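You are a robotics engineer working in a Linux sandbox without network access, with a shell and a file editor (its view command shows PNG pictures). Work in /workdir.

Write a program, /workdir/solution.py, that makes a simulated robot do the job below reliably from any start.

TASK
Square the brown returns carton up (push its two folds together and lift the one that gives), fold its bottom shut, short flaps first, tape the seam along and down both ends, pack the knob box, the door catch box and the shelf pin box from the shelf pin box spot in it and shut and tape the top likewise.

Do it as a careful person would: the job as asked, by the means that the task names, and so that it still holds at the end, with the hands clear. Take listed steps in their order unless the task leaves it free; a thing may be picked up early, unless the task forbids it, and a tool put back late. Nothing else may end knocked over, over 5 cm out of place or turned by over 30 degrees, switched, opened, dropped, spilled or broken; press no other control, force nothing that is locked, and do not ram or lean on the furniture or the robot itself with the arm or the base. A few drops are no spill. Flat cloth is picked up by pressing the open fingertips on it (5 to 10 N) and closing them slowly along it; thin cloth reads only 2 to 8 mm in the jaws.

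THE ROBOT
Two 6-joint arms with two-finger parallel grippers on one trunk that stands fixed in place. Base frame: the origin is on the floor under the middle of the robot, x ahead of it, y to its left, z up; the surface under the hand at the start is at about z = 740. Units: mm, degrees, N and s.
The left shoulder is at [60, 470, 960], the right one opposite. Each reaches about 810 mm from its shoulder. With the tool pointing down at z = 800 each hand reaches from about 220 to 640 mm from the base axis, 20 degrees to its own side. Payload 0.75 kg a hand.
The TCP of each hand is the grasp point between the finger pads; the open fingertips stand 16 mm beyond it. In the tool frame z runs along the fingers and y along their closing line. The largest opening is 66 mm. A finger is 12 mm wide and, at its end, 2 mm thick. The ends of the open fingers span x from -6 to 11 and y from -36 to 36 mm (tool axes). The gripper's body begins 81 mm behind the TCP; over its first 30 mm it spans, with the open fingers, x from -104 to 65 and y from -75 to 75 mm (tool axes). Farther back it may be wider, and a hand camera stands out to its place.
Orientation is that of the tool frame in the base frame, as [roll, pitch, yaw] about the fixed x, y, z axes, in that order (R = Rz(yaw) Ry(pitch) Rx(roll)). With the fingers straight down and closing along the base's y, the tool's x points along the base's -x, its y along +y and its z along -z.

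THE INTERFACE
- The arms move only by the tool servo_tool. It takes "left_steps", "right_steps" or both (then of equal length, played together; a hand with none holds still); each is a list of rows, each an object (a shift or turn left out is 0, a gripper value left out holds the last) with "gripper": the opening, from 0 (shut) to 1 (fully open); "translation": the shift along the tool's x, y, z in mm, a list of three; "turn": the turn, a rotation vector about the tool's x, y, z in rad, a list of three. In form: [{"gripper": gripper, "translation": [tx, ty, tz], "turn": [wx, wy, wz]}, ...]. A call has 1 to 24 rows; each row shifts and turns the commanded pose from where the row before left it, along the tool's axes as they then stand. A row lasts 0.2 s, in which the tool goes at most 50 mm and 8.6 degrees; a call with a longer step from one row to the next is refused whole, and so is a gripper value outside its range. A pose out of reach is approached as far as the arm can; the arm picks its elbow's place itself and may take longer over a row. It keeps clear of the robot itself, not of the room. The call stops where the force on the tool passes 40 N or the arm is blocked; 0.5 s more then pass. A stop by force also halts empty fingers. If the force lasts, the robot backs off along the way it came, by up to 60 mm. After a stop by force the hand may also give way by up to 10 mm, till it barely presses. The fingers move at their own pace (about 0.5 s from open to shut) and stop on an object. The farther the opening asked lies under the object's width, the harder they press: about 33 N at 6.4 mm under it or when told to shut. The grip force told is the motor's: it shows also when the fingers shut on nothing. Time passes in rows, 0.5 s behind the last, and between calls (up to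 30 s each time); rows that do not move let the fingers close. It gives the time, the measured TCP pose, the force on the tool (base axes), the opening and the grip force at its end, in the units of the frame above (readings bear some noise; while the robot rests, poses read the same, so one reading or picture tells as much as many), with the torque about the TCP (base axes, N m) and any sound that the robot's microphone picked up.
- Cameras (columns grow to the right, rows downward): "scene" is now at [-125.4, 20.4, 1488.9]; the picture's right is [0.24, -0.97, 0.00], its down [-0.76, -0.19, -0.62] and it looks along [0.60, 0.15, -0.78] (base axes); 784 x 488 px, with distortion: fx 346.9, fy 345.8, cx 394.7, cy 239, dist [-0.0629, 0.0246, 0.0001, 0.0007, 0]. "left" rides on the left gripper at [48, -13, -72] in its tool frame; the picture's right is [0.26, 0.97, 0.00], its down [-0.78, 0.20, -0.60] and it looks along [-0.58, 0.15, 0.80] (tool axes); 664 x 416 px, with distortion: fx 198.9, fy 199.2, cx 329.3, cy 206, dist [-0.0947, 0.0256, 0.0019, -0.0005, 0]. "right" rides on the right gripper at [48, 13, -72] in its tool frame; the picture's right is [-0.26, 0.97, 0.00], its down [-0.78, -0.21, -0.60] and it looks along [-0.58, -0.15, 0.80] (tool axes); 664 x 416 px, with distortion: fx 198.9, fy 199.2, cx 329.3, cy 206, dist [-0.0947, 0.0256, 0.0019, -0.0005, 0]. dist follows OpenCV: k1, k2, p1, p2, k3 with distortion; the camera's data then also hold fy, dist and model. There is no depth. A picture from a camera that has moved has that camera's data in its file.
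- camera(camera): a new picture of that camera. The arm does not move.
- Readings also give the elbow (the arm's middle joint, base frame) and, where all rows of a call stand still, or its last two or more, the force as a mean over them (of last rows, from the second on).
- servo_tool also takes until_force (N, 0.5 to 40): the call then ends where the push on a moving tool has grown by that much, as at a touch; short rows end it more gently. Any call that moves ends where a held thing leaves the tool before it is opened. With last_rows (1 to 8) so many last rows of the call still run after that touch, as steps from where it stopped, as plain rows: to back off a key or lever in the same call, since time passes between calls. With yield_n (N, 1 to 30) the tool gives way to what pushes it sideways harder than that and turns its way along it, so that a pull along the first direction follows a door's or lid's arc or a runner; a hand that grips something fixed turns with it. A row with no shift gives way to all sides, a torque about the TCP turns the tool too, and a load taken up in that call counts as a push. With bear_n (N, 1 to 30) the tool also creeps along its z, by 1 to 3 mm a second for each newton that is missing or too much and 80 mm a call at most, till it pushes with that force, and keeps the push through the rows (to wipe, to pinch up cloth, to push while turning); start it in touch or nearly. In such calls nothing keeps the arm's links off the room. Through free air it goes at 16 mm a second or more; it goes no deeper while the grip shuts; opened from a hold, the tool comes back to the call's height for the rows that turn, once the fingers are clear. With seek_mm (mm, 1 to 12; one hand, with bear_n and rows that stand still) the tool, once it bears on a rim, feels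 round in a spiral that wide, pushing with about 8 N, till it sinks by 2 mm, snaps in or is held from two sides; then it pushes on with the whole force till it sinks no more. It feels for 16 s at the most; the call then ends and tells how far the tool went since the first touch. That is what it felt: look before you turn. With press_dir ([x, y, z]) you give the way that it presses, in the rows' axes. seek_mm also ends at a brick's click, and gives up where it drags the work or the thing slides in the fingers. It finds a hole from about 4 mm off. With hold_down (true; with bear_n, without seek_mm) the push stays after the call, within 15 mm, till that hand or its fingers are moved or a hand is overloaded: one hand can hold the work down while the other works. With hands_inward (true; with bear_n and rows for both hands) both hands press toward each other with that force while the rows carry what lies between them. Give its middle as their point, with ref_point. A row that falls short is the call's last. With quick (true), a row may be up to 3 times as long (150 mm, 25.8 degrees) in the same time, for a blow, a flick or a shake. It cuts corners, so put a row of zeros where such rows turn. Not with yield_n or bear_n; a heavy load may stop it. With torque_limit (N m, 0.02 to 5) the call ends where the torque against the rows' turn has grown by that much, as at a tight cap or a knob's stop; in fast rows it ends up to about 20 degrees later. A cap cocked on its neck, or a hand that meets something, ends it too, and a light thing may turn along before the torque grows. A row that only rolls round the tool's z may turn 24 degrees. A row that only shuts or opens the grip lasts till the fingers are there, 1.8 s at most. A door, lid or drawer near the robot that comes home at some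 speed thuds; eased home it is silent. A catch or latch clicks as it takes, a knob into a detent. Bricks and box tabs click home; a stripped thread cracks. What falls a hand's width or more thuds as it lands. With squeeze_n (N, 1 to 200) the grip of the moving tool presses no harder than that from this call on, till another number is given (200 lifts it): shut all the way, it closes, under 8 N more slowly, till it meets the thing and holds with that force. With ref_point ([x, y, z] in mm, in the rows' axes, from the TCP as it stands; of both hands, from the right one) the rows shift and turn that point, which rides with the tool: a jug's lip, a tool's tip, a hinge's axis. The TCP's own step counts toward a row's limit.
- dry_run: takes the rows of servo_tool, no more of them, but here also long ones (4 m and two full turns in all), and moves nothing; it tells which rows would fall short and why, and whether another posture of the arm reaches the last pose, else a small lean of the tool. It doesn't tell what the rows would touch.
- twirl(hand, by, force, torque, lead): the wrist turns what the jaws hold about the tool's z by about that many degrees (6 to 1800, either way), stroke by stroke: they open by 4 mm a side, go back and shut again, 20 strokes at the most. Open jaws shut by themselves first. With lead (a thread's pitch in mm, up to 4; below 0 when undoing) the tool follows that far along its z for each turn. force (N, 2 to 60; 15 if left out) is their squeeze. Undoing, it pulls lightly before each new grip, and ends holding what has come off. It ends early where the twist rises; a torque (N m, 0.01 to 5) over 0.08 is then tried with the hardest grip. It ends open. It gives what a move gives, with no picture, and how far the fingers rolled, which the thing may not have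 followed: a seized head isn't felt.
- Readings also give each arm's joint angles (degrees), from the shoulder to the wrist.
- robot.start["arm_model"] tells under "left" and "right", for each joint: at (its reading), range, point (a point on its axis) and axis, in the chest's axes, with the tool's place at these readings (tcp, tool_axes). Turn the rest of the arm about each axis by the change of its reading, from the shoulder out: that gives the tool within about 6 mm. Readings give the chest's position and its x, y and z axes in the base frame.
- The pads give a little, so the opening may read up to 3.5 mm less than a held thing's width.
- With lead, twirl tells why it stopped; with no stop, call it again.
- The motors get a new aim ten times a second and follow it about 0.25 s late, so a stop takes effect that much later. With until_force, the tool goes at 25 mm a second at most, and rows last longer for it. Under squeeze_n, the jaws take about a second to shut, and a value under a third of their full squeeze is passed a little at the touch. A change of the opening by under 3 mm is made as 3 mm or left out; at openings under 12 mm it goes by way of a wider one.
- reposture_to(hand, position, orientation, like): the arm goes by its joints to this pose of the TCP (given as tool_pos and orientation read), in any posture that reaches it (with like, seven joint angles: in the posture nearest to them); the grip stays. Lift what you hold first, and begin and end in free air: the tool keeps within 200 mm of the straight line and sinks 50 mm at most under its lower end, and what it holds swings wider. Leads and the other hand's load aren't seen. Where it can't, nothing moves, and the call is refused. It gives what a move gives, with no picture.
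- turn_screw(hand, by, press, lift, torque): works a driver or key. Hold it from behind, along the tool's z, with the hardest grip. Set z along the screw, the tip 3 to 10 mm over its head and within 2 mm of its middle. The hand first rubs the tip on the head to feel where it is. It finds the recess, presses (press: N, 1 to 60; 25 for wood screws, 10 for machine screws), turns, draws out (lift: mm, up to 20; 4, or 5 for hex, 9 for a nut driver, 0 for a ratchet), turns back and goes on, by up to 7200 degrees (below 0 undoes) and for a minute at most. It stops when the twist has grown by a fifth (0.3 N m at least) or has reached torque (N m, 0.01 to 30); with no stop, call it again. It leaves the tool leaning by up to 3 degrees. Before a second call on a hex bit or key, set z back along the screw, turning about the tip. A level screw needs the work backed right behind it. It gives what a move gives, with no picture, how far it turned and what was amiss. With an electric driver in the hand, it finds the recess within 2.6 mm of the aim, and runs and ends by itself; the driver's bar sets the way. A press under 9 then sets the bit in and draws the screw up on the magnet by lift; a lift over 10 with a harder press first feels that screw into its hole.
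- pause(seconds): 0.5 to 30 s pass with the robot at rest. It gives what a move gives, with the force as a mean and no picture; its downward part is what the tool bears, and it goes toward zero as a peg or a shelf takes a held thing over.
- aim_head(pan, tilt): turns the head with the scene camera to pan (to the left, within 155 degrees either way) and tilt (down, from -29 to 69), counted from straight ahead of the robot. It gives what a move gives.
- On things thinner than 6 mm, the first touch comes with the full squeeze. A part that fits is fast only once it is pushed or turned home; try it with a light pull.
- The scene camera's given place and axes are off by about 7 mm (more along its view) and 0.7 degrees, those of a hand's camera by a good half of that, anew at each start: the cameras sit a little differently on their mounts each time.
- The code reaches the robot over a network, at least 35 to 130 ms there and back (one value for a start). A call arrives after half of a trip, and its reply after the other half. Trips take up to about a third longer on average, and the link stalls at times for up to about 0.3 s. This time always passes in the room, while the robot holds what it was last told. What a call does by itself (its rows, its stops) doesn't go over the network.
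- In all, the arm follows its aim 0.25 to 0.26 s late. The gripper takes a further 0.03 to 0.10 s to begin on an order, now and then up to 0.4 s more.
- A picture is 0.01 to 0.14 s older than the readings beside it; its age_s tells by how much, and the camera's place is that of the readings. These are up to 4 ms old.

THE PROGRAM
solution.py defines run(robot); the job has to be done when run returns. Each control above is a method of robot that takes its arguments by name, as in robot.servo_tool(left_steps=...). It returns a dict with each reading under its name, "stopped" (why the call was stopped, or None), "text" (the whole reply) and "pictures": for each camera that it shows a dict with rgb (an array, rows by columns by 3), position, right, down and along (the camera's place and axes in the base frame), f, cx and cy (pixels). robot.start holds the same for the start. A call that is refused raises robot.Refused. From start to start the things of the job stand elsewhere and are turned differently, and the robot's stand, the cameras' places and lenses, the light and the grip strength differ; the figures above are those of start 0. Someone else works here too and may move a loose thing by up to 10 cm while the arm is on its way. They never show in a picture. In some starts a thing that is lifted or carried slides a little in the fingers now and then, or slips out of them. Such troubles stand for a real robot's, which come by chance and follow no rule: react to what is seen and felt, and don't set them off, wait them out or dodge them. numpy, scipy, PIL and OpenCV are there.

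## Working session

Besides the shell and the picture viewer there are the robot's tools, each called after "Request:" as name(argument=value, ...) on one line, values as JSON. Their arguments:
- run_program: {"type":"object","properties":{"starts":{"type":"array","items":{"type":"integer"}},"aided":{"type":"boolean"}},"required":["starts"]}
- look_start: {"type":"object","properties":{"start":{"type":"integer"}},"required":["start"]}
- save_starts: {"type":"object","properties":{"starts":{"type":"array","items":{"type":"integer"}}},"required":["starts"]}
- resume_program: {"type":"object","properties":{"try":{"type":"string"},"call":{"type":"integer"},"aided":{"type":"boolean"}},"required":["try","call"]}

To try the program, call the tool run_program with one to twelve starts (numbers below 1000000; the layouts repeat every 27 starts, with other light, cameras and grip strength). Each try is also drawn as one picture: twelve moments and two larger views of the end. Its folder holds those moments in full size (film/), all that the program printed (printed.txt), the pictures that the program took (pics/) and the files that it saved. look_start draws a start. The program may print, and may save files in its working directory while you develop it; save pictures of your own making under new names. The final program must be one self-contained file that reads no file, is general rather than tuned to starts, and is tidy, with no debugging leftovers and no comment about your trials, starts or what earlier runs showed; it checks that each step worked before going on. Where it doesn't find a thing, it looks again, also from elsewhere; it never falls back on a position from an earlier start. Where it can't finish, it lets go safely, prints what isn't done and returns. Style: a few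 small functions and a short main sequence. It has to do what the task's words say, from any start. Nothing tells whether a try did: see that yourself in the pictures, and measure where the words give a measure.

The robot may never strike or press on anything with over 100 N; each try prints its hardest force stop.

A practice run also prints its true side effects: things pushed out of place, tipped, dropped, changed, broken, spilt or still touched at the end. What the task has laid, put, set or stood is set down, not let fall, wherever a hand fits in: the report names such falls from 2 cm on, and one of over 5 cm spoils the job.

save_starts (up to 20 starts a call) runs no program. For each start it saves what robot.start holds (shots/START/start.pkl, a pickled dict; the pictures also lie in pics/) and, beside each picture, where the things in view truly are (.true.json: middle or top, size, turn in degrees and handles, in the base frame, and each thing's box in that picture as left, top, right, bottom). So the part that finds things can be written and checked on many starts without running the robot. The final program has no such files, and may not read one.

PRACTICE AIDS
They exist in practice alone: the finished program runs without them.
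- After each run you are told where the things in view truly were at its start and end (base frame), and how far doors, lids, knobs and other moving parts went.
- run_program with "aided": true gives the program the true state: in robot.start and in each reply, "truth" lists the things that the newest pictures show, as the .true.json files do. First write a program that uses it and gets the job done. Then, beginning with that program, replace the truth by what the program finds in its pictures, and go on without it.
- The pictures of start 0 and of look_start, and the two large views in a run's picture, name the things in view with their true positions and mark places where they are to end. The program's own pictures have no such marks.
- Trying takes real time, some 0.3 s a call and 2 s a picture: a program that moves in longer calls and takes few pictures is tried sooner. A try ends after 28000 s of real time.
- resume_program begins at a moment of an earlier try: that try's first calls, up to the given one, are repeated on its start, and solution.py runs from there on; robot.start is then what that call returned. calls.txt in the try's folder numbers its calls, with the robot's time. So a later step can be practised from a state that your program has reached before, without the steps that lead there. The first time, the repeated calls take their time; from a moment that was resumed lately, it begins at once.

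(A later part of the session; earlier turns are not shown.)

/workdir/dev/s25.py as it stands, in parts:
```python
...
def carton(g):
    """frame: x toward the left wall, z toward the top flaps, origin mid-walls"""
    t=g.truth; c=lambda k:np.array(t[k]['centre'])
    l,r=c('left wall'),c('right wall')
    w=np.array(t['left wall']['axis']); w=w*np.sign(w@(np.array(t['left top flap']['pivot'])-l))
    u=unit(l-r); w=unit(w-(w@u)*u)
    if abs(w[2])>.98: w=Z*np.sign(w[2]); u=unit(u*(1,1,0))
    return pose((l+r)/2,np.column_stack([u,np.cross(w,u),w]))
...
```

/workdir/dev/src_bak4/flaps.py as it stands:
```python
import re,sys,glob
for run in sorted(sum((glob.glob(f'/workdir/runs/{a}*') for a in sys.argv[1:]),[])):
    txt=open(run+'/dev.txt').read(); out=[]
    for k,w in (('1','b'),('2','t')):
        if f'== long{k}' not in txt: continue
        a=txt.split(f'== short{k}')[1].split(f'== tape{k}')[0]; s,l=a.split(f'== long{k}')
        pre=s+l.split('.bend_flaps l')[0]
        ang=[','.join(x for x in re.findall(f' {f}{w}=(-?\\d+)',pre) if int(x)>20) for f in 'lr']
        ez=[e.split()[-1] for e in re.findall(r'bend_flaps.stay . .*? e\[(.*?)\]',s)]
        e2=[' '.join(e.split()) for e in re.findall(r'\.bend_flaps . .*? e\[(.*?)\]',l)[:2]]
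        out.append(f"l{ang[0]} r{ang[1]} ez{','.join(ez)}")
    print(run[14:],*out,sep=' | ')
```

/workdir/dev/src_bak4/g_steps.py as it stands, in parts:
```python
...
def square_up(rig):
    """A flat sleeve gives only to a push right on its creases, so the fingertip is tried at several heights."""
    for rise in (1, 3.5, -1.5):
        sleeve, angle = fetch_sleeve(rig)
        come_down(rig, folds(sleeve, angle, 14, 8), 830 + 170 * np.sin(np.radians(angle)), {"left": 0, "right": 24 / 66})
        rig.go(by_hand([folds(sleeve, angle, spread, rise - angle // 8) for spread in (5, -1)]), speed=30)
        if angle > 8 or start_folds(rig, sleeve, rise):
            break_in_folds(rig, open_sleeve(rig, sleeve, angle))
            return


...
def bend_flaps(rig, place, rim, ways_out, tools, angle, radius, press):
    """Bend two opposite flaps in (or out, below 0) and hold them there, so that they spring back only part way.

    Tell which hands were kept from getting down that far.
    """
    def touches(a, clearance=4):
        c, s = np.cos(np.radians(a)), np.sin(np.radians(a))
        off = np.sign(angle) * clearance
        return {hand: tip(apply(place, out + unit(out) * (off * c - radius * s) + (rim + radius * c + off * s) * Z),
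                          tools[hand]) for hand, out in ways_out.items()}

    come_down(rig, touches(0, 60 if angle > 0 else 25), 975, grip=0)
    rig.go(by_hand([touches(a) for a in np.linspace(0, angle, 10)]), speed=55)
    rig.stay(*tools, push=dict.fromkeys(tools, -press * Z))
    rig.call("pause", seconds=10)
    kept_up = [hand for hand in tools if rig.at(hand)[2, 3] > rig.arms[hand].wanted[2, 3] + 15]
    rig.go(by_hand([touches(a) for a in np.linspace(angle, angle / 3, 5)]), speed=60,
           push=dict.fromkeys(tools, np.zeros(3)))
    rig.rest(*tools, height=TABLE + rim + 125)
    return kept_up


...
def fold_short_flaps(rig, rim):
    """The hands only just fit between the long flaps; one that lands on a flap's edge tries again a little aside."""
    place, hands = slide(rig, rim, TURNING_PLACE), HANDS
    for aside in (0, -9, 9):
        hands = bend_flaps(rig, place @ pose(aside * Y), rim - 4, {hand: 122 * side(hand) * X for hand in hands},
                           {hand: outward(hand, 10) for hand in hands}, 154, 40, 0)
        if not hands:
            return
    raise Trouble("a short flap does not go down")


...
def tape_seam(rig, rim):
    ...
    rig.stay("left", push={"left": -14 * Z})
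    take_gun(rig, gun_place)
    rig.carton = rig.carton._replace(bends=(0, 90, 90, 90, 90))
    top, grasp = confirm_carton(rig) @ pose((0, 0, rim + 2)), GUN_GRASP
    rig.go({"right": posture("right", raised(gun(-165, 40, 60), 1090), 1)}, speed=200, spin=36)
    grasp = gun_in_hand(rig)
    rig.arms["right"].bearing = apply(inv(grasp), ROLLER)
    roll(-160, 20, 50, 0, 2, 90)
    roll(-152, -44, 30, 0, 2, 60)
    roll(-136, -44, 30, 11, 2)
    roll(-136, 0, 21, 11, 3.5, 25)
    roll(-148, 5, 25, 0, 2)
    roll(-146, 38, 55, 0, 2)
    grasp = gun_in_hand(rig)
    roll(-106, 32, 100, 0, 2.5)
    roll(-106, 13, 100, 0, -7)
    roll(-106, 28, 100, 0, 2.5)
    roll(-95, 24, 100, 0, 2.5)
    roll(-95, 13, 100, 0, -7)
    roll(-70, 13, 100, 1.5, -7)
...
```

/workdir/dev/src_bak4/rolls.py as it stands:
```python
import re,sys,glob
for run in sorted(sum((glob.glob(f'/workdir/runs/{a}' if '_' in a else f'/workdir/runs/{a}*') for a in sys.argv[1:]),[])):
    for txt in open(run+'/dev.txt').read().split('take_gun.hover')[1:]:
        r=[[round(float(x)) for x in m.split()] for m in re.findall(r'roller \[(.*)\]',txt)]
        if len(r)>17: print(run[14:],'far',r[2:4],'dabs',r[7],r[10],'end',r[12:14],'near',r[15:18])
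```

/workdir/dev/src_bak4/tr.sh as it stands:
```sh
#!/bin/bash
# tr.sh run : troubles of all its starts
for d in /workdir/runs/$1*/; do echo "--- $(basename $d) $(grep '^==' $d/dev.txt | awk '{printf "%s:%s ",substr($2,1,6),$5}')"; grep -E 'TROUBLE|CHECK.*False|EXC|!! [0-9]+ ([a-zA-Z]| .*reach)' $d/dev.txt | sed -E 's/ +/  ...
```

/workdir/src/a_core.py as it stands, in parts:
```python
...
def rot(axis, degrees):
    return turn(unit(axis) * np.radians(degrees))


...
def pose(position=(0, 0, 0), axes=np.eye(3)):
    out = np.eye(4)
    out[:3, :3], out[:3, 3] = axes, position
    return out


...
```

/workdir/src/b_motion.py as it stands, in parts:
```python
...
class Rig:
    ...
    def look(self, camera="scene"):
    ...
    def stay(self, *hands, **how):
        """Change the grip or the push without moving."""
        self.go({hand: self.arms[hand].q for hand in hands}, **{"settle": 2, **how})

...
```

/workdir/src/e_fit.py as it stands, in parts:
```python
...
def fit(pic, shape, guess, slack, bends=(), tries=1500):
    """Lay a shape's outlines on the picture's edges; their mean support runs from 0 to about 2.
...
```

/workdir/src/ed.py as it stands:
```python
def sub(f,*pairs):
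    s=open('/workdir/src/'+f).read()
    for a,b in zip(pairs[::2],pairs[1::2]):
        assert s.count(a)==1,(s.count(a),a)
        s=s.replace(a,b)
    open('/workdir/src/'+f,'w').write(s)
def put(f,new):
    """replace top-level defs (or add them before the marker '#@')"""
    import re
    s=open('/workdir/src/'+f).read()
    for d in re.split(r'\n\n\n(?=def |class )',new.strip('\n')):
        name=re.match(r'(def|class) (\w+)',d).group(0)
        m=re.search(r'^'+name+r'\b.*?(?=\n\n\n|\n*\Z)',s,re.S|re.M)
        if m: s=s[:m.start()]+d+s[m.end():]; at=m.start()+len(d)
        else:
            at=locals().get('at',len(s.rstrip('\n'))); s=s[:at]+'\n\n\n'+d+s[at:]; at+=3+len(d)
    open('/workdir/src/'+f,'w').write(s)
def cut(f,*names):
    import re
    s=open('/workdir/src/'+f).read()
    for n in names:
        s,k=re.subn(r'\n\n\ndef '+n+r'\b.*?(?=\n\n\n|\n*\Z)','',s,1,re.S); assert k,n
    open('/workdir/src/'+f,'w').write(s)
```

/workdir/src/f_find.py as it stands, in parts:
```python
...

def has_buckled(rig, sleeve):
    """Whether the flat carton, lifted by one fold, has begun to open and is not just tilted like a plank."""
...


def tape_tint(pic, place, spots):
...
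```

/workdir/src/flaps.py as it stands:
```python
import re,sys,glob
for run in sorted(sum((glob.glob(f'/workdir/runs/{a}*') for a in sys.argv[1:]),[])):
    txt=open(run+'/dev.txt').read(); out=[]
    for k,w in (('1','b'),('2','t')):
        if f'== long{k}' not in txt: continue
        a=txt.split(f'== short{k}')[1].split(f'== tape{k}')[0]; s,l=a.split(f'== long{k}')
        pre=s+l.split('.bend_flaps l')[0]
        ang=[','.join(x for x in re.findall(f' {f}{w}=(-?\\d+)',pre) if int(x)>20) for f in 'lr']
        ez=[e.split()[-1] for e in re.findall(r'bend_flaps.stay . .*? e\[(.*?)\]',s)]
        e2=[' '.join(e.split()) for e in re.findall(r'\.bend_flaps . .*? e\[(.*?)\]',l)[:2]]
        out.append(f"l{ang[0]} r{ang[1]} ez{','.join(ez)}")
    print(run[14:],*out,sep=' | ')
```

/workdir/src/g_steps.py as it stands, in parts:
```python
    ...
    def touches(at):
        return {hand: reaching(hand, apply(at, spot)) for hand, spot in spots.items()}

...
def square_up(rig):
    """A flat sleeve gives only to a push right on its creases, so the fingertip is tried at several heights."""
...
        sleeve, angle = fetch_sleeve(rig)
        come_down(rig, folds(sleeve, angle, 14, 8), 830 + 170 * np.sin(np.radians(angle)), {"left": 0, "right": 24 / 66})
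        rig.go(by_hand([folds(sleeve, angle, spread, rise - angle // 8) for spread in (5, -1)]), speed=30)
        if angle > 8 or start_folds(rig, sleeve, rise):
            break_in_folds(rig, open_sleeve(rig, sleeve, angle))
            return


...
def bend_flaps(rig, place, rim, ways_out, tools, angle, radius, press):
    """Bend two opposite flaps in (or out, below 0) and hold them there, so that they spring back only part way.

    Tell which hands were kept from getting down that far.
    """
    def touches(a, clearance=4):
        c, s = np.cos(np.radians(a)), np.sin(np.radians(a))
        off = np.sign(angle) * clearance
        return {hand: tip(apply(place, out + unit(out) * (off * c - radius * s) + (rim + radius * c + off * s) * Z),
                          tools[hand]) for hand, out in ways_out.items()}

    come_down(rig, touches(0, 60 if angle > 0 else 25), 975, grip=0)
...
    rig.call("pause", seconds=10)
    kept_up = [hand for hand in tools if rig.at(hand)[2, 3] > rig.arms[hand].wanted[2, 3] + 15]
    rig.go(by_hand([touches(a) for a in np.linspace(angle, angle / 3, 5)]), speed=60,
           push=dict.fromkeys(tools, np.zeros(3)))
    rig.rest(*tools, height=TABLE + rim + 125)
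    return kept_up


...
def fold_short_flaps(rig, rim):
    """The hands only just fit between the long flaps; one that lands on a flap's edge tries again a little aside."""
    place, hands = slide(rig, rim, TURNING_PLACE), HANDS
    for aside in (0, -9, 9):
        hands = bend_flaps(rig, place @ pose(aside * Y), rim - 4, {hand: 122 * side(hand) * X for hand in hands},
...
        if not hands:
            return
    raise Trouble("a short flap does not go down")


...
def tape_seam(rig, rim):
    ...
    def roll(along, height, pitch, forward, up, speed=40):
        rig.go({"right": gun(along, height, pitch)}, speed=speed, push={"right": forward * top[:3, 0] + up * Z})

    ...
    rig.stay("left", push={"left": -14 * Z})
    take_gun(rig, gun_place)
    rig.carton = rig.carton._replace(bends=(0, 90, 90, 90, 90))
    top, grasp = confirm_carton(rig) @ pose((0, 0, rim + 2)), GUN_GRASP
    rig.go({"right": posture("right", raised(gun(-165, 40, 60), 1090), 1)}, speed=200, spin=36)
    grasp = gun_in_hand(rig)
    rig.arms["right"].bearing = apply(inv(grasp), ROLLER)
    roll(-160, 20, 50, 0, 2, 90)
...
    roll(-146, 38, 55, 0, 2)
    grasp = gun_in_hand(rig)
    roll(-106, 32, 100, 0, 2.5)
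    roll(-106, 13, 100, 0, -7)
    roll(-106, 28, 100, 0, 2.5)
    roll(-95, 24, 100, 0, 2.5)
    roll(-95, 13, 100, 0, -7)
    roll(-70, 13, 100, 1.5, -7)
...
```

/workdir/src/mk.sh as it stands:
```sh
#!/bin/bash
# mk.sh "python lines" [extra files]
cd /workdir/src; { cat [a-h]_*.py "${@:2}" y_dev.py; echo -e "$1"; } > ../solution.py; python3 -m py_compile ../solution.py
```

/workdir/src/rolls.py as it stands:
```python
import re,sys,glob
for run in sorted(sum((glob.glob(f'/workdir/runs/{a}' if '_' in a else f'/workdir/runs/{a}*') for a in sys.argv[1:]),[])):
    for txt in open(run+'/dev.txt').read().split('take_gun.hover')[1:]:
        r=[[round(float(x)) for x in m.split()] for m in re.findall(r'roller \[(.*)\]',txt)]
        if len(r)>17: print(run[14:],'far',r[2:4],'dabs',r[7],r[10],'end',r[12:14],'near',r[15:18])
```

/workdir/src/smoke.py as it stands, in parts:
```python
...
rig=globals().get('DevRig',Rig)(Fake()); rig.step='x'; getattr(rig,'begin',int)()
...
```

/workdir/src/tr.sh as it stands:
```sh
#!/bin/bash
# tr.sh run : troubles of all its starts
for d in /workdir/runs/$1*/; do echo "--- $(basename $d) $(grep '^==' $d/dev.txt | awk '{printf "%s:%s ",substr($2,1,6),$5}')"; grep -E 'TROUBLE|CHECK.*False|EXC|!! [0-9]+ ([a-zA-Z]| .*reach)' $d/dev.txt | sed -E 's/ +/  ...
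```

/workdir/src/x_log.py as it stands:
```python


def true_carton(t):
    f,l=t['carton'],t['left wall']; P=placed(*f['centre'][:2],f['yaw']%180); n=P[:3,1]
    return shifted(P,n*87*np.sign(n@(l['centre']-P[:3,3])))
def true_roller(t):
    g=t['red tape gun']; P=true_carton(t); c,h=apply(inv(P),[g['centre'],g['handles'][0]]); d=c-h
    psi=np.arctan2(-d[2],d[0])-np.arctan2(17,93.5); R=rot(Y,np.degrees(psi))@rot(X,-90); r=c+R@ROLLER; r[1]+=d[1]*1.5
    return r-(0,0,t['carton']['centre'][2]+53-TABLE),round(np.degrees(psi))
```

```bash
cd /workdir/src; cat > z1.py <<'EOF'
from ed import *
sub('g_steps.py',
"for rise in (1, 3.5, -1.5):","for rise in (1, -1.5, 3.5, -3.5):",
"np.linspace(0, angle, 10)]), speed=55)","np.linspace(0, angle, 10)]), speed=22)",
"    rig.stay(*tools, push=dict.fromkeys(tools, -press * Z))\n",
"    rig.stay(*tools, push={hand: press * (touches(angle, 0)[hand] - touches(angle, 1)[hand])[:3, 3] for hand in tools})\n",
"154, 40, 0)","154, 40, 5)",
"roll(-152, -44, 30, 0, 2, 60)","roll(-152, -41, 30, 0, 2, 60)",
"roll(-136, -44, 30, 11, 2)","roll(-136, -41, 30, 11, 2)",
"roll(-136, 0, 21, 11, 3.5, 25)","roll(-136, 8, 21, 11, 3.5, 25)",
"roll(-148, 5, 25, 0, 2)","roll(-148, 10, 25, 0, 2)")
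put('f_find.py','''
def has_buckled(rig, sleeve):
    """Whether the flat carton, lifted by one fold, has begun to open and is not just tilted like a plank."""
    found = fit(rig.look(), sleeve_shape, sleeve @ pose(4 * Z, rot(Y, 2)), (15, 15, 5, 0, 2.5, 4), [(1, 18)])
    return found.bends[0] > 8 and found.support > 0.85 * rig.carton.support
''')
EOF
./py z1.py; grep -n "rise in\|speed=22\|press \*\|154, 40\|roll(-152\|roll(-136\|roll(-148" g_steps.py; ./mk.sh "FILM={'roll':24}; LIMIT=4" x_log.py; ./smoke.py
```

```text
149:               push={"right": press * vec(0, c, -s) + (press > 0) * vec(0, s, c)})
165:    for rise in (1, -1.5, 3.5, -3.5):
236:    rig.go(by_hand([touches(a) for a in np.linspace(0, angle, 10)]), speed=22)
237:    rig.stay(*tools, push={hand: press * (touches(angle, 0)[hand] - touches(angle, 1)[hand])[:3, 3] for hand in tools})
257:                           {hand: outward(hand, 10) for hand in hands}, 154, 40, 5)
339:    roll(-152, -41, 30, 0, 2, 60)
340:    roll(-136, -41, 30, 11, 2)
341:    roll(-136, 8, 21, 11, 3.5, 25)
342:    roll(-148, 10, 25, 0, 2)
square_up trouble the carton does not stay where it is put
smoke ok
```

Request:
run_program(starts=[16,21,22,23,24,25], aided=true)

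```text
start 16: the program ran to its end; ended at 1281 s after 499 calls; force stops 0; side effects: none; picture: runs/059_start16/film.png
truly, at the start (base frame, mm): knob box middle [342.0, 197.0, 759.0], turned 122.0 degrees; brown returns carton inside top [415.0, -55.0, 828.0], turned -90.0 degrees; door catch box middle [446.0, 149.0, 755.0], turned -100.0 degrees; shelf pin box middle [570.0, 170.0, 757.0], turned -81.0 degrees; brown returns carton front bottom flap middle [366.0, -55.0, 742.0], turned to 0.0 degrees (shut 90.0, open 0.0); brown returns carton left bottom flap middle [370.0, -20.0, 749.0], turned to 0.0 degrees (shut 90.0, open 0.0); brown returns carton back bottom flap middle [366.0, -225.0, 752.0], turned to 0.0 degrees (shut 90.0, open 0.0); brown returns carton left wall middle [460.0, -20.0, 749.0], turned to 2.0 degrees (shut 90.0, open 0.0); brown returns carton back wall middle [460.0, -225.0, 752.0], turned to 178.0 degrees (shut 90.0, open 0.0); brown returns carton left top flap middle [550.0, -20.0, 749.0], turned to 0.0 degrees (shut 90.0, open 0.0); brown returns carton front top flap middle [554.0, -55.0, 742.0], turned to 0.0 degrees (shut 90.0, open 0.0); brown returns carton back top flap middle [554.0, -225.0, 752.0], turned to 0.0 degrees (shut 90.0, open 0.0)
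truly, at the end (base frame, mm): brown returns carton middle [473.0, -21.0, 792.0], turned -50.0 degrees; knob box middle [435.0, -55.0, 766.0], turned 130.0 degrees; brown returns carton inside top [407.0, -76.0, 748.0], turned -50.0 degrees; door catch box middle [381.0, -105.0, 762.0], turned -51.0 degrees; shelf pin box middle [430.0, -63.0, 802.0], turned 40.0 degrees; red tape gun middle [472.0, -497.0, 769.0], turned 13.0 degrees
truly, parts that move: brown returns carton front bottom flap turns from 90 (shut) to 0 (open) degrees: 0 at the start, 0 to 90.3 on the way, 90 at the end; brown returns carton left bottom flap turns from 90 (shut) to 0 (open) degrees: 0 at the start, 0 to 150.3 on the way, 89.7 at the end; brown returns carton back bottom flap turns from 90 (shut) to 0 (open) degrees: 0 at the start, 0 to 90.3 on the way, 90 at the end; brown returns carton left wall turns from 90 (shut) to 0 (open) degrees: 2 at the start, 2 to 135 on the way, 88.3 at the end; brown returns carton back wall turns from 90 (shut) to 0 (open) degrees: 178 at the start, 45 to 178 on the way, 91.7 at the end; brown returns carton left top flap turns from 90 (shut) to 0 (open) degrees: 0 at the start, 0 to 150.3 on the way, 91.5 at the end; brown returns carton front top flap turns from 90 (shut) to 0 (open) degrees: 0 at the start, -54.7 to 90.3 on the way, 90.3 at the end; brown returns carton back top flap turns from 90 (shut) to 0 (open) degrees: 0 at the start, -59.5 to 90.3 on the way, 90.3 at the end

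start 21: the program ran to its end; ended at 1337 s after 534 calls; force stops 1, the hardest at 62 N; side effects: none; picture: runs/059_start21/film.png
truly, at the start (base frame, mm): knob box middle [346.0, 160.0, 759.0], turned -49.0 degrees; brown returns carton inside top [408.0, -47.0, 828.0], turned -106.0 degrees; door catch box middle [463.0, 226.0, 755.0], turned -101.0 degrees; shelf pin box middle [575.0, 129.0, 757.0], turned -114.0 degrees; brown returns carton front bottom flap middle [361.0, -34.0, 742.0], turned to 0.0 degrees (shut 90.0, open 0.0); brown returns carton left bottom flap middle [375.0, -1.0, 749.0], turned to 0.0 degrees (shut 90.0, open 0.0); brown returns carton back bottom flap middle [313.0, -197.0, 752.0], turned to 0.0 degrees (shut 90.0, open 0.0); brown returns carton left wall middle [461.0, -26.0, 749.0], turned to 2.0 degrees (shut 90.0, open 0.0); brown returns carton back wall middle [404.0, -223.0, 752.0], turned to 178.0 degrees (shut 90.0, open 0.0); brown returns carton left top flap middle [547.0, -51.0, 749.0], turned to 0.0 degrees (shut 90.0, open 0.0); brown returns carton front top flap middle [541.0, -86.0, 742.0], turned to 0.0 degrees (shut 90.0, open 0.0); brown returns carton back top flap middle [494.0, -249.0, 752.0], turned to 0.0 degrees (shut 90.0, open 0.0)
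truly, at the end (base frame, mm): brown returns carton middle [473.0, -16.0, 792.0], turned -50.0 degrees; knob box middle [441.0, -53.0, 766.0], turned -55.0 degrees; brown returns carton inside top [407.0, -72.0, 748.0], turned -50.0 degrees; door catch box middle [380.0, -100.0, 762.0], turned -49.0 degrees; shelf pin box middle [428.0, -57.0, 802.0], turned 41.0 degrees; red tape gun middle [483.0, -514.0, 769.0], turned 4.0 degrees
truly, parts that move: brown returns carton front bottom flap turns from 90 (shut) to 0 (open) degrees: 0 at the start, 0 to 90.3 on the way, 90 at the end; brown returns carton left bottom flap turns from 90 (shut) to 0 (open) degrees: 0 at the start, 0 to 150.2 on the way, 89.7 at the end; brown returns carton back bottom flap turns from 90 (shut) to 0 (open) degrees: 0 at the start, 0 to 90.3 on the way, 90 at the end; brown returns carton left wall turns from 90 (shut) to 0 (open) degrees: 2 at the start, 2 to 135 on the way, 88.4 at the end; brown returns carton back wall turns from 90 (shut) to 0 (open) degrees: 178 at the start, 45 to 178 on the way, 91.6 at the end; brown returns carton left top flap turns from 90 (shut) to 0 (open) degrees: 0 at the start, 0 to 150 on the way, 91.4 at the end; brown returns carton front top flap turns from 90 (shut) to 0 (open) degrees: 0 at the start, -57.7 to 90.3 on the way, 90.3 at the end; brown returns carton back top flap turns from 90 (shut) to 0 (open) degrees: 0 at the start, -61.1 to 90.3 on the way, 90.3 at the end

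start 22: the program ran to its end; ended at 585 s after 239 calls; force stops 0; side effects: none; picture: runs/059_start22/film.png
truly, at the start (base frame, mm): brown returns carton middle [408.0, -61.0, 742.0], turned -82.0 degrees; knob box middle [342.0, 185.0, 759.0], turned 163.0 degrees; brown returns carton inside top [364.0, -67.0, 828.0], turned -82.0 degrees; door catch box middle [494.0, 222.0, 755.0], turned -90.0 degrees; shelf pin box middle [575.0, 188.0, 757.0], turned -92.0 degrees; brown returns carton left bottom flap middle [314.0, -39.0, 749.0], turned to 0.0 degrees (shut 90.0, open 0.0); brown returns carton front bottom flap middle [315.0, -74.0, 742.0], turned to 0.0 degrees (shut 90.0, open 0.0); brown returns carton left wall middle [403.0, -26.0, 749.0], turned to 2.0 degrees (shut 90.0, open 0.0); brown returns carton back bottom flap middle [340.0, -243.0, 752.0], turned to 0.0 degrees (shut 90.0, open 0.0); brown returns carton left top flap middle [492.0, -13.0, 749.0], turned to 0.0 degrees (shut 90.0, open 0.0); brown returns carton back wall middle [432.0, -229.0, 752.0], turned to 178.0 degrees (shut 90.0, open 0.0); brown returns carton front top flap middle [501.0, -47.0, 742.0], turned to 0.0 degrees (shut 90.0, open 0.0); brown returns carton back top flap middle [525.0, -215.0, 752.0], turned to 0.0 degrees (shut 90.0, open 0.0)
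truly, at the end (base frame, mm): brown returns carton middle [338.0, -96.0, 876.0], turned -56.0 degrees; knob box middle [364.0, 362.0, 759.0], turned 92.0 degrees; brown returns carton inside top [410.0, -48.0, 921.0], turned -56.0 degrees; door catch box middle [534.0, 367.0, 755.0], turned -89.0 degrees; shelf pin box middle [448.0, 365.0, 757.0], turned -89.0 degrees; red tape gun middle [488.0, -531.0, 769.0], turned -15.0 degrees
truly, parts that move: brown returns carton left bottom flap turns from 90 (shut) to 0 (open) degrees: 0 at the start, 0 to 149.7 on the way, 90.9 at the end; brown returns carton front bottom flap turns from 90 (shut) to 0 (open) degrees: 0 at the start, -1.5 to 90.3 on the way, 53.4 at the end; brown returns carton left wall turns from 90 (shut) to 0 (open) degrees: 2 at the start, 2 to 135 on the way, 88.1 at the end; brown returns carton back bottom flap turns from 90 (shut) to 0 (open) degrees: 0 at the start, 0 to 90.3 on the way, 53.4 at the end; brown returns carton left top flap turns from 90 (shut) to 0 (open) degrees: 0 at the start, 0 to 0 on the way, 0 at the end; brown returns carton back wall turns from 90 (shut) to 0 (open) degrees: 178 at the start, 45 to 178 on the way, 91.9 at the end; brown returns carton front top flap turns from 90 (shut) to 0 (open) degrees: 0 at the start, -0.3 to 3.9 on the way, 0.3 at the end; brown returns carton back top flap turns from 90 (shut) to 0 (open) degrees: 0 at the start, -1.8 to 0.7 on the way, 0.7 at the end

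start 23: the program ran to its end; ended at 1184 s after 475 calls; force stops 0; side effects: none; picture: runs/059_start23/film.png
truly, at the start (base frame, mm): knob box middle [311.0, 202.0, 759.0], turned 131.0 degrees; brown returns carton inside top [409.0, -57.0, 828.0], turned -94.0 degrees; door catch box middle [414.0, 234.0, 755.0], turned -72.0 degrees; shelf pin box middle [537.0, 138.0, 757.0], turned -96.0 degrees; brown returns carton front bottom flap middle [360.0, -53.0, 742.0], turned to 0.0 degrees (shut 90.0, open 0.0); brown returns carton back bottom flap middle [349.0, -223.0, 752.0], turned to 0.0 degrees (shut 90.0, open 0.0); brown returns carton left bottom flap middle [366.0, -19.0, 749.0], turned to 0.0 degrees (shut 90.0, open 0.0); brown returns carton back wall middle [442.0, -229.0, 752.0], turned to 178.0 degrees (shut 90.0, open 0.0); brown returns carton left wall middle [456.0, -25.0, 749.0], turned to 2.0 degrees (shut 90.0, open 0.0); brown returns carton front top flap middle [547.0, -66.0, 742.0], turned to 0.0 degrees (shut 90.0, open 0.0); brown returns carton left top flap middle [546.0, -31.0, 749.0], turned to 0.0 degrees (shut 90.0, open 0.0); brown returns carton back top flap middle [536.0, -236.0, 752.0], turned to 0.0 degrees (shut 90.0, open 0.0)
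truly, at the end (base frame, mm): brown returns carton middle [463.0, -19.0, 792.0], turned -49.0 degrees; knob box middle [426.0, -54.0, 766.0], turned 129.0 degrees; brown returns carton inside top [398.0, -75.0, 748.0], turned -49.0 degrees; door catch box middle [372.0, -104.0, 762.0], turned -50.0 degrees; shelf pin box middle [418.0, -66.0, 802.0], turned 41.0 degrees; red tape gun middle [452.0, -485.0, 769.0], turned 11.0 degrees
truly, parts that move: brown returns carton front bottom flap turns from 90 (shut) to 0 (open) degrees: 0 at the start, 0 to 90.3 on the way, 90 at the end; brown returns carton back bottom flap turns from 90 (shut) to 0 (open) degrees: 0 at the start, 0 to 90.4 on the way, 90 at the end; brown returns carton left bottom flap turns from 90 (shut) to 0 (open) degrees: 0 at the start, 0 to 149.9 on the way, 89.7 at the end; brown returns carton back wall turns from 90 (shut) to 0 (open) degrees: 178 at the start, 45 to 178 on the way, 91.1 at the end; brown returns carton left wall turns from 90 (shut) to 0 (open) degrees: 2 at the start, 2 to 135 on the way, 88.9 at the end; brown returns carton front top flap turns from 90 (shut) to 0 (open) degrees: 0 at the start, -57.5 to 90.3 on the way, 90.3 at the end; brown returns carton left top flap turns from 90 (shut) to 0 (open) degrees: 0 at the start, 0 to 149.4 on the way, 91.2 at the end; brown returns carton back top flap turns from 90 (shut) to 0 (open) degrees: 0 at the start, -63.3 to 90.3 on the way, 90.3 at the end

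start 24: the program ran to its end; ended at 585 s after 223 calls; force stops 0; side effects: none; picture: runs/059_start24/film.png
truly, at the start (base frame, mm): knob box middle [299.0, 161.0, 759.0], turned -102.0 degrees; brown returns carton inside top [365.0, -105.0, 828.0], turned -90.0 degrees; door catch box middle [424.0, 167.0, 755.0], turned 71.0 degrees; shelf pin box middle [520.0, 120.0, 757.0], turned -81.0 degrees; brown returns carton left bottom flap middle [320.0, -70.0, 749.0], turned to 0.0 degrees (shut 90.0, open 0.0); brown returns carton front bottom flap middle [316.0, -105.0, 742.0], turned to 0.0 degrees (shut 90.0, open 0.0); brown returns carton left wall middle [410.0, -70.0, 749.0], turned to 2.0 degrees (shut 90.0, open 0.0); brown returns carton back bottom flap middle [316.0, -275.0, 752.0], turned to 0.0 degrees (shut 90.0, open 0.0); brown returns carton back wall middle [410.0, -275.0, 752.0], turned to 178.0 degrees (shut 90.0, open 0.0); brown returns carton left top flap middle [500.0, -70.0, 749.0], turned to 0.0 degrees (shut 90.0, open 0.0); brown returns carton front top flap middle [504.0, -105.0, 742.0], turned to 0.0 degrees (shut 90.0, open 0.0); brown returns carton back top flap middle [504.0, -275.0, 752.0], turned to 0.0 degrees (shut 90.0, open 0.0)
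truly, at the end (base frame, mm): brown returns carton middle [350.0, -144.0, 876.0], turned -51.0 degrees; knob box middle [555.0, 349.0, 759.0], turned -91.0 degrees; brown returns carton inside top [417.0, -89.0, 921.0], turned -51.0 degrees; door catch box middle [384.0, 353.0, 755.0], turned 89.0 degrees; shelf pin box middle [470.0, 352.0, 757.0], turned -91.0 degrees; red tape gun middle [420.0, -550.0, 769.0], turned 10.0 degrees
truly, parts that move: brown returns carton left bottom flap turns from 90 (shut) to 0 (open) degrees: 0 at the start, 0 to 150.1 on the way, 90.7 at the end; brown returns carton front bottom flap turns from 90 (shut) to 0 (open) degrees: 0 at the start, 0 to 90.3 on the way, 53.2 at the end; brown returns carton left wall turns from 90 (shut) to 0 (open) degrees: 2 at the start, 2 to 135 on the way, 89.8 at the end; brown returns carton back bottom flap turns from 90 (shut) to 0 (open) degrees: 0 at the start, -0.1 to 90.3 on the way, 53.1 at the end; brown returns carton back wall turns from 90 (shut) to 0 (open) degrees: 178 at the start, 45 to 178 on the way, 90.2 at the end; brown returns carton left top flap turns from 90 (shut) to 0 (open) degrees: 0 at the start, 0 to 0 on the way, 0 at the end; brown returns carton front top flap turns from 90 (shut) to 0 (open) degrees: 0 at the start, 0 to 4.2 on the way, 1.7 at the end; brown returns carton back top flap turns from 90 (shut) to 0 (open) degrees: 0 at the start, -2.6 to 3.7 on the way, -1.3 at the end

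start 25: the program ran to its end; ended at 1202 s after 481 calls; force stops 0; side effects: none; picture: runs/059_start25/film.png
truly, at the start (base frame, mm): knob box middle [308.0, 162.0, 759.0], turned 34.0 degrees; brown returns carton inside top [365.0, -105.0, 828.0], turned -90.0 degrees; door catch box middle [406.0, 102.0, 755.0], turned 98.0 degrees; shelf pin box middle [520.0, 120.0, 757.0], turned -81.0 degrees; brown returns carton back wall middle [410.0, -275.0, 752.0], turned to 178.0 degrees (shut 90.0, open 0.0); brown returns carton back bottom flap middle [316.0, -275.0, 752.0], turned to 0.0 degrees (shut 90.0, open 0.0); brown returns carton back top flap middle [504.0, -275.0, 752.0], turned to 0.0 degrees (shut 90.0, open 0.0); brown returns carton left wall middle [410.0, -70.0, 749.0], turned to 2.0 degrees (shut 90.0, open 0.0); brown returns carton front bottom flap middle [316.0, -105.0, 742.0], turned to 0.0 degrees (shut 90.0, open 0.0); brown returns carton front top flap middle [504.0, -105.0, 742.0], turned to 0.0 degrees (shut 90.0, open 0.0); brown returns carton left bottom flap middle [320.0, -70.0, 749.0], turned to 0.0 degrees (shut 90.0, open 0.0); brown returns carton left top flap middle [500.0, -70.0, 749.0], turned to 0.0 degrees (shut 90.0, open 0.0); red tape gun middle [420.0, -550.0, 769.0], turned 10.0 degrees; carton leaflet middle [780.0, -190.0, 873.0], turned -90.0 degrees
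truly, at the end (base frame, mm): brown returns carton middle [471.0, -15.0, 792.0], turned -49.0 degrees; knob box middle [438.0, -50.0, 766.0], turned -50.0 degrees; brown returns carton inside top [405.0, -72.0, 748.0], turned -49.0 degrees; door catch box middle [381.0, -100.0, 762.0], turned 130.0 degrees; shelf pin box middle [426.0, -56.0, 802.0], turned 41.0 degrees; red tape gun middle [413.0, -545.0, 769.0], turned 13.0 degrees
truly, parts that move: brown returns carton back wall turns from 90 (shut) to 0 (open) degrees: 178 at the start, 45 to 178 on the way, 91.9 at the end; brown returns carton back bottom flap turns from 90 (shut) to 0 (open) degrees: 0 at the start, 0 to 90.3 on the way, 90 at the end; brown returns carton back top flap turns from 90 (shut) to 0 (open) degrees: 0 at the start, -62.1 to 90.3 on the way, 90.3 at the end; brown returns carton left wall turns from 90 (shut) to 0 (open) degrees: 2 at the start, 2 to 135 on the way, 88.1 at the end; brown returns carton front bottom flap turns from 90 (shut) to 0 (open) degrees: 0 at the start, 0 to 90.3 on the way, 90 at the end; brown returns carton front top flap turns from 90 (shut) to 0 (open) degrees: 0 at the start, -59.6 to 90.3 on the way, 90.3 at the end; brown returns carton left bottom flap turns from 90 (shut) to 0 (open) degrees: 0 at the start, 0 to 149.7 on the way, 89.7 at the end; brown returns carton left top flap turns from 90 (shut) to 0 (open) degrees: 0 at the start, 0 to 149.6 on the way, 91.1 at the end
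```

```bash
cd /workdir/src; W=220 ./tr.sh 059; python3 flaps.py 059; python3 rolls.py 059
```

```text
--- 059_start16 survey:0 clear:31 square:92 stand:156 short1:168 long1:179 tape1:200 flip:288 splay:310 pack1:320 pack2:339 pack3:358 short2:377 long2:388 tape2:410 finish: 
tints |58 105 |59 105 
--- 059_start21 survey:0 clear:31 square:92 stand:132 short1:144 long1:155 tape1:176 flip:264 splay:286 pack1:296 pack2:374 pack3:393 short2:412 long2:423 tape2:445 finish: 
TROUBLE 301 the knob box has been moved ['pack', 'pick_box', 'confirm_box', 'confirm']
CHECK pack1 False
 !! 321 stopped in row 4 (left hand): the held thing left the tool; the commanded pose is now the measured one {}
TROUBLE 321 stopped in row 4 (left hand): the held thing left the tool; the commanded pose is now the measured one ['pack', 'pick_box', 'nudge', 'go', 'play', 'play']
 !! 326 stopped in row 3 (left hand): the force on the tool passed its limit at 62 N (the readings are from after the stop); the commanded pose is now the mea {}
TROUBLE 336 the knob box is not in the hand ['pack', 'pick_box']
CHECK pack1 False
tints |45 101 |53 107 
--- 059_start22 survey:0 clear:31 square:108 stand:148 short1:160 long1:171 tape1:192 
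TROUBLE 37 the knob box has been moved ['clear_table', 'pick_box', 'confirm_box', 'confirm']
CHECK clear False
TROUBLE 201 the right hand cannot reach [ 442. -530. 869.] ['tape_seam', 'take_gun', 'confirm_gun', 'look', 'look', 'nearest_posture']
CHECK tape1 False
TROUBLE 218 the right hand cannot reach [ 436. -102. 1058.] ['tape_seam', 'slide', 'tow', 'come_down', 'hover', 'posture', 'nearest_posture']
CHECK tape1 False
TROUBLE 225 the right hand cannot reach [ 446. -97. 1058.] ['tape_seam', 'slide', 'tow', 'come_down', 'hover', 'posture', 'nearest_posture']
CHECK tape1 False
TROUBLE 232 the right hand cannot reach [ 435. -102. 1058.] ['tape_seam', 'slide', 'tow', 'come_down', 'hover', 'posture', 'nearest_posture']
CHECK tape1 False
EXC Abort('tape the bottom') [('run', 1337), ('DO', 1356)]
tints |-4 |-1 |0 |0 
--- 059_start23 survey:0 clear:31 square:92 stand:132 short1:144 long1:155 tape1:176 flip:264 splay:286 pack1:296 pack2:315 pack3:334 short2:353 long2:364 tape2:386 finish: 
tints |73 100 |69 107 
--- 059_start24 survey:0 clear:31 square:92 stand:132 short1:144 long1:173 tape1:194 
TROUBLE 195 the right hand cannot reach [ 459. -111. 1059.] ['tape_seam', 'slide', 'tow', 'come_down', 'hover', 'posture', 'nearest_posture']
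CHECK tape1 False
TROUBLE 202 the right hand cannot reach [ 460. -112. 1059.] ['tape_seam', 'slide', 'tow', 'come_down', 'hover', 'posture', 'nearest_posture']
CHECK tape1 False
TROUBLE 209 the right hand cannot reach [ 461. -111. 1059.] ['tape_seam', 'slide', 'tow', 'come_down', 'hover', 'posture', 'nearest_posture']
CHECK tape1 False
TROUBLE 216 the right hand cannot reach [ 461. -111. 1059.] ['tape_seam', 'slide', 'tow', 'come_down', 'hover', 'posture', 'nearest_posture']
CHECK tape1 False
EXC Abort('tape the bottom') [('run', 1337), ('DO', 1356)]
tints |-2 |-2 |-3 |-2 
--- 059_start25 survey:0 clear:31 square:92 stand:132 short1:144 long1:155 tape1:176 flip:263 splay:293 pack1:303 pack2:322 pack3:341 short2:360 long2:371 tape2:393 finish: 
tints |46 103 |66 108 
059_start16 | l92,91 r90,90 ez3,8 | l92,91 r91,91 ez3,4
059_start21 | l91,91 r91,91 ez4,4 | l91,91 r91,91 ez2,2
059_start22 | l91,91 r91,91 ez2,4
059_start23 | l91,91 r91,91 ez2,5 | l91,91 r91,91 ez0,3
059_start24 | l91,91,91 r84,87,84 ez5,20,36,-2
059_start25 | l91,91 r91,91 ez2,4 | l91,91 r91,91 ez2,2
059_start16 far [[-139, 1, -47], [-138, 4, -22]] dabs [-112, 1, 12] [-102, 0, 12] end [[99, 2, 12], [113, 4, 12]] near [[135, 3, 10], [140, 9, -3], [133, 4, -35]]
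059_start16 far [[-138, 2, -45], [-138, 3, -25]] dabs [-112, -3, 12] [-101, -2, 12] end [[103, -1, 12], [113, 1, 12]] near [[139, 3, 9], [141, 8, 0], [135, 3, -31]]
059_start21 far [[-139, 3, -46], [-139, 0, -7]] dabs [-114, -3, 12] [-102, -2, 12] end [[106, -4, 12], [129, -1, 3]] near [[145, 0, 8], [144, 8, -7], [134, 3, -22]]
059_start21 far [[-139, 0, -46], [-139, -1, -18]] dabs [-109, -2, 12] [-95, -3, 12] end [[112, 3, 11], [133, 6, -1]] near [[148, 3, 8], [149, 4, -5], [134, 2, -18]]
059_start23 far [[-138, 7, -48], [-138, 3, -19]] dabs [-113, -3, 12] [-98, 0, 12] end [[97, 1, 12], [110, 2, 11]] near [[137, 6, 2], [140, 6, -5], [134, 2, -36]]
059_start23 far [[-139, 0, -50], [-138, -3, -34]] dabs [-108, -1, 12] [-97, -3, 12] end [[108, -1, 12], [132, 5, -1]] near [[147, 4, 4], [146, 8, -9], [136, 7, -31]]
059_start25 far [[-140, 4, -48], [-140, 0, -18]] dabs [-115, 0, 12] [-99, 0, 12] end [[102, 0, 12], [126, 3, 6]] near [[142, 5, 3], [143, -1, -7], [132, -5, -28]]
059_start25 far [[-139, 4, -50], [-138, 4, -29]] dabs [-111, 1, 12] [-98, 0, 12] end [[109, -2, 12], [132, 4, 1]] near [[145, 1, 6], [146, 2, -6], [134, 2, -28]]
```

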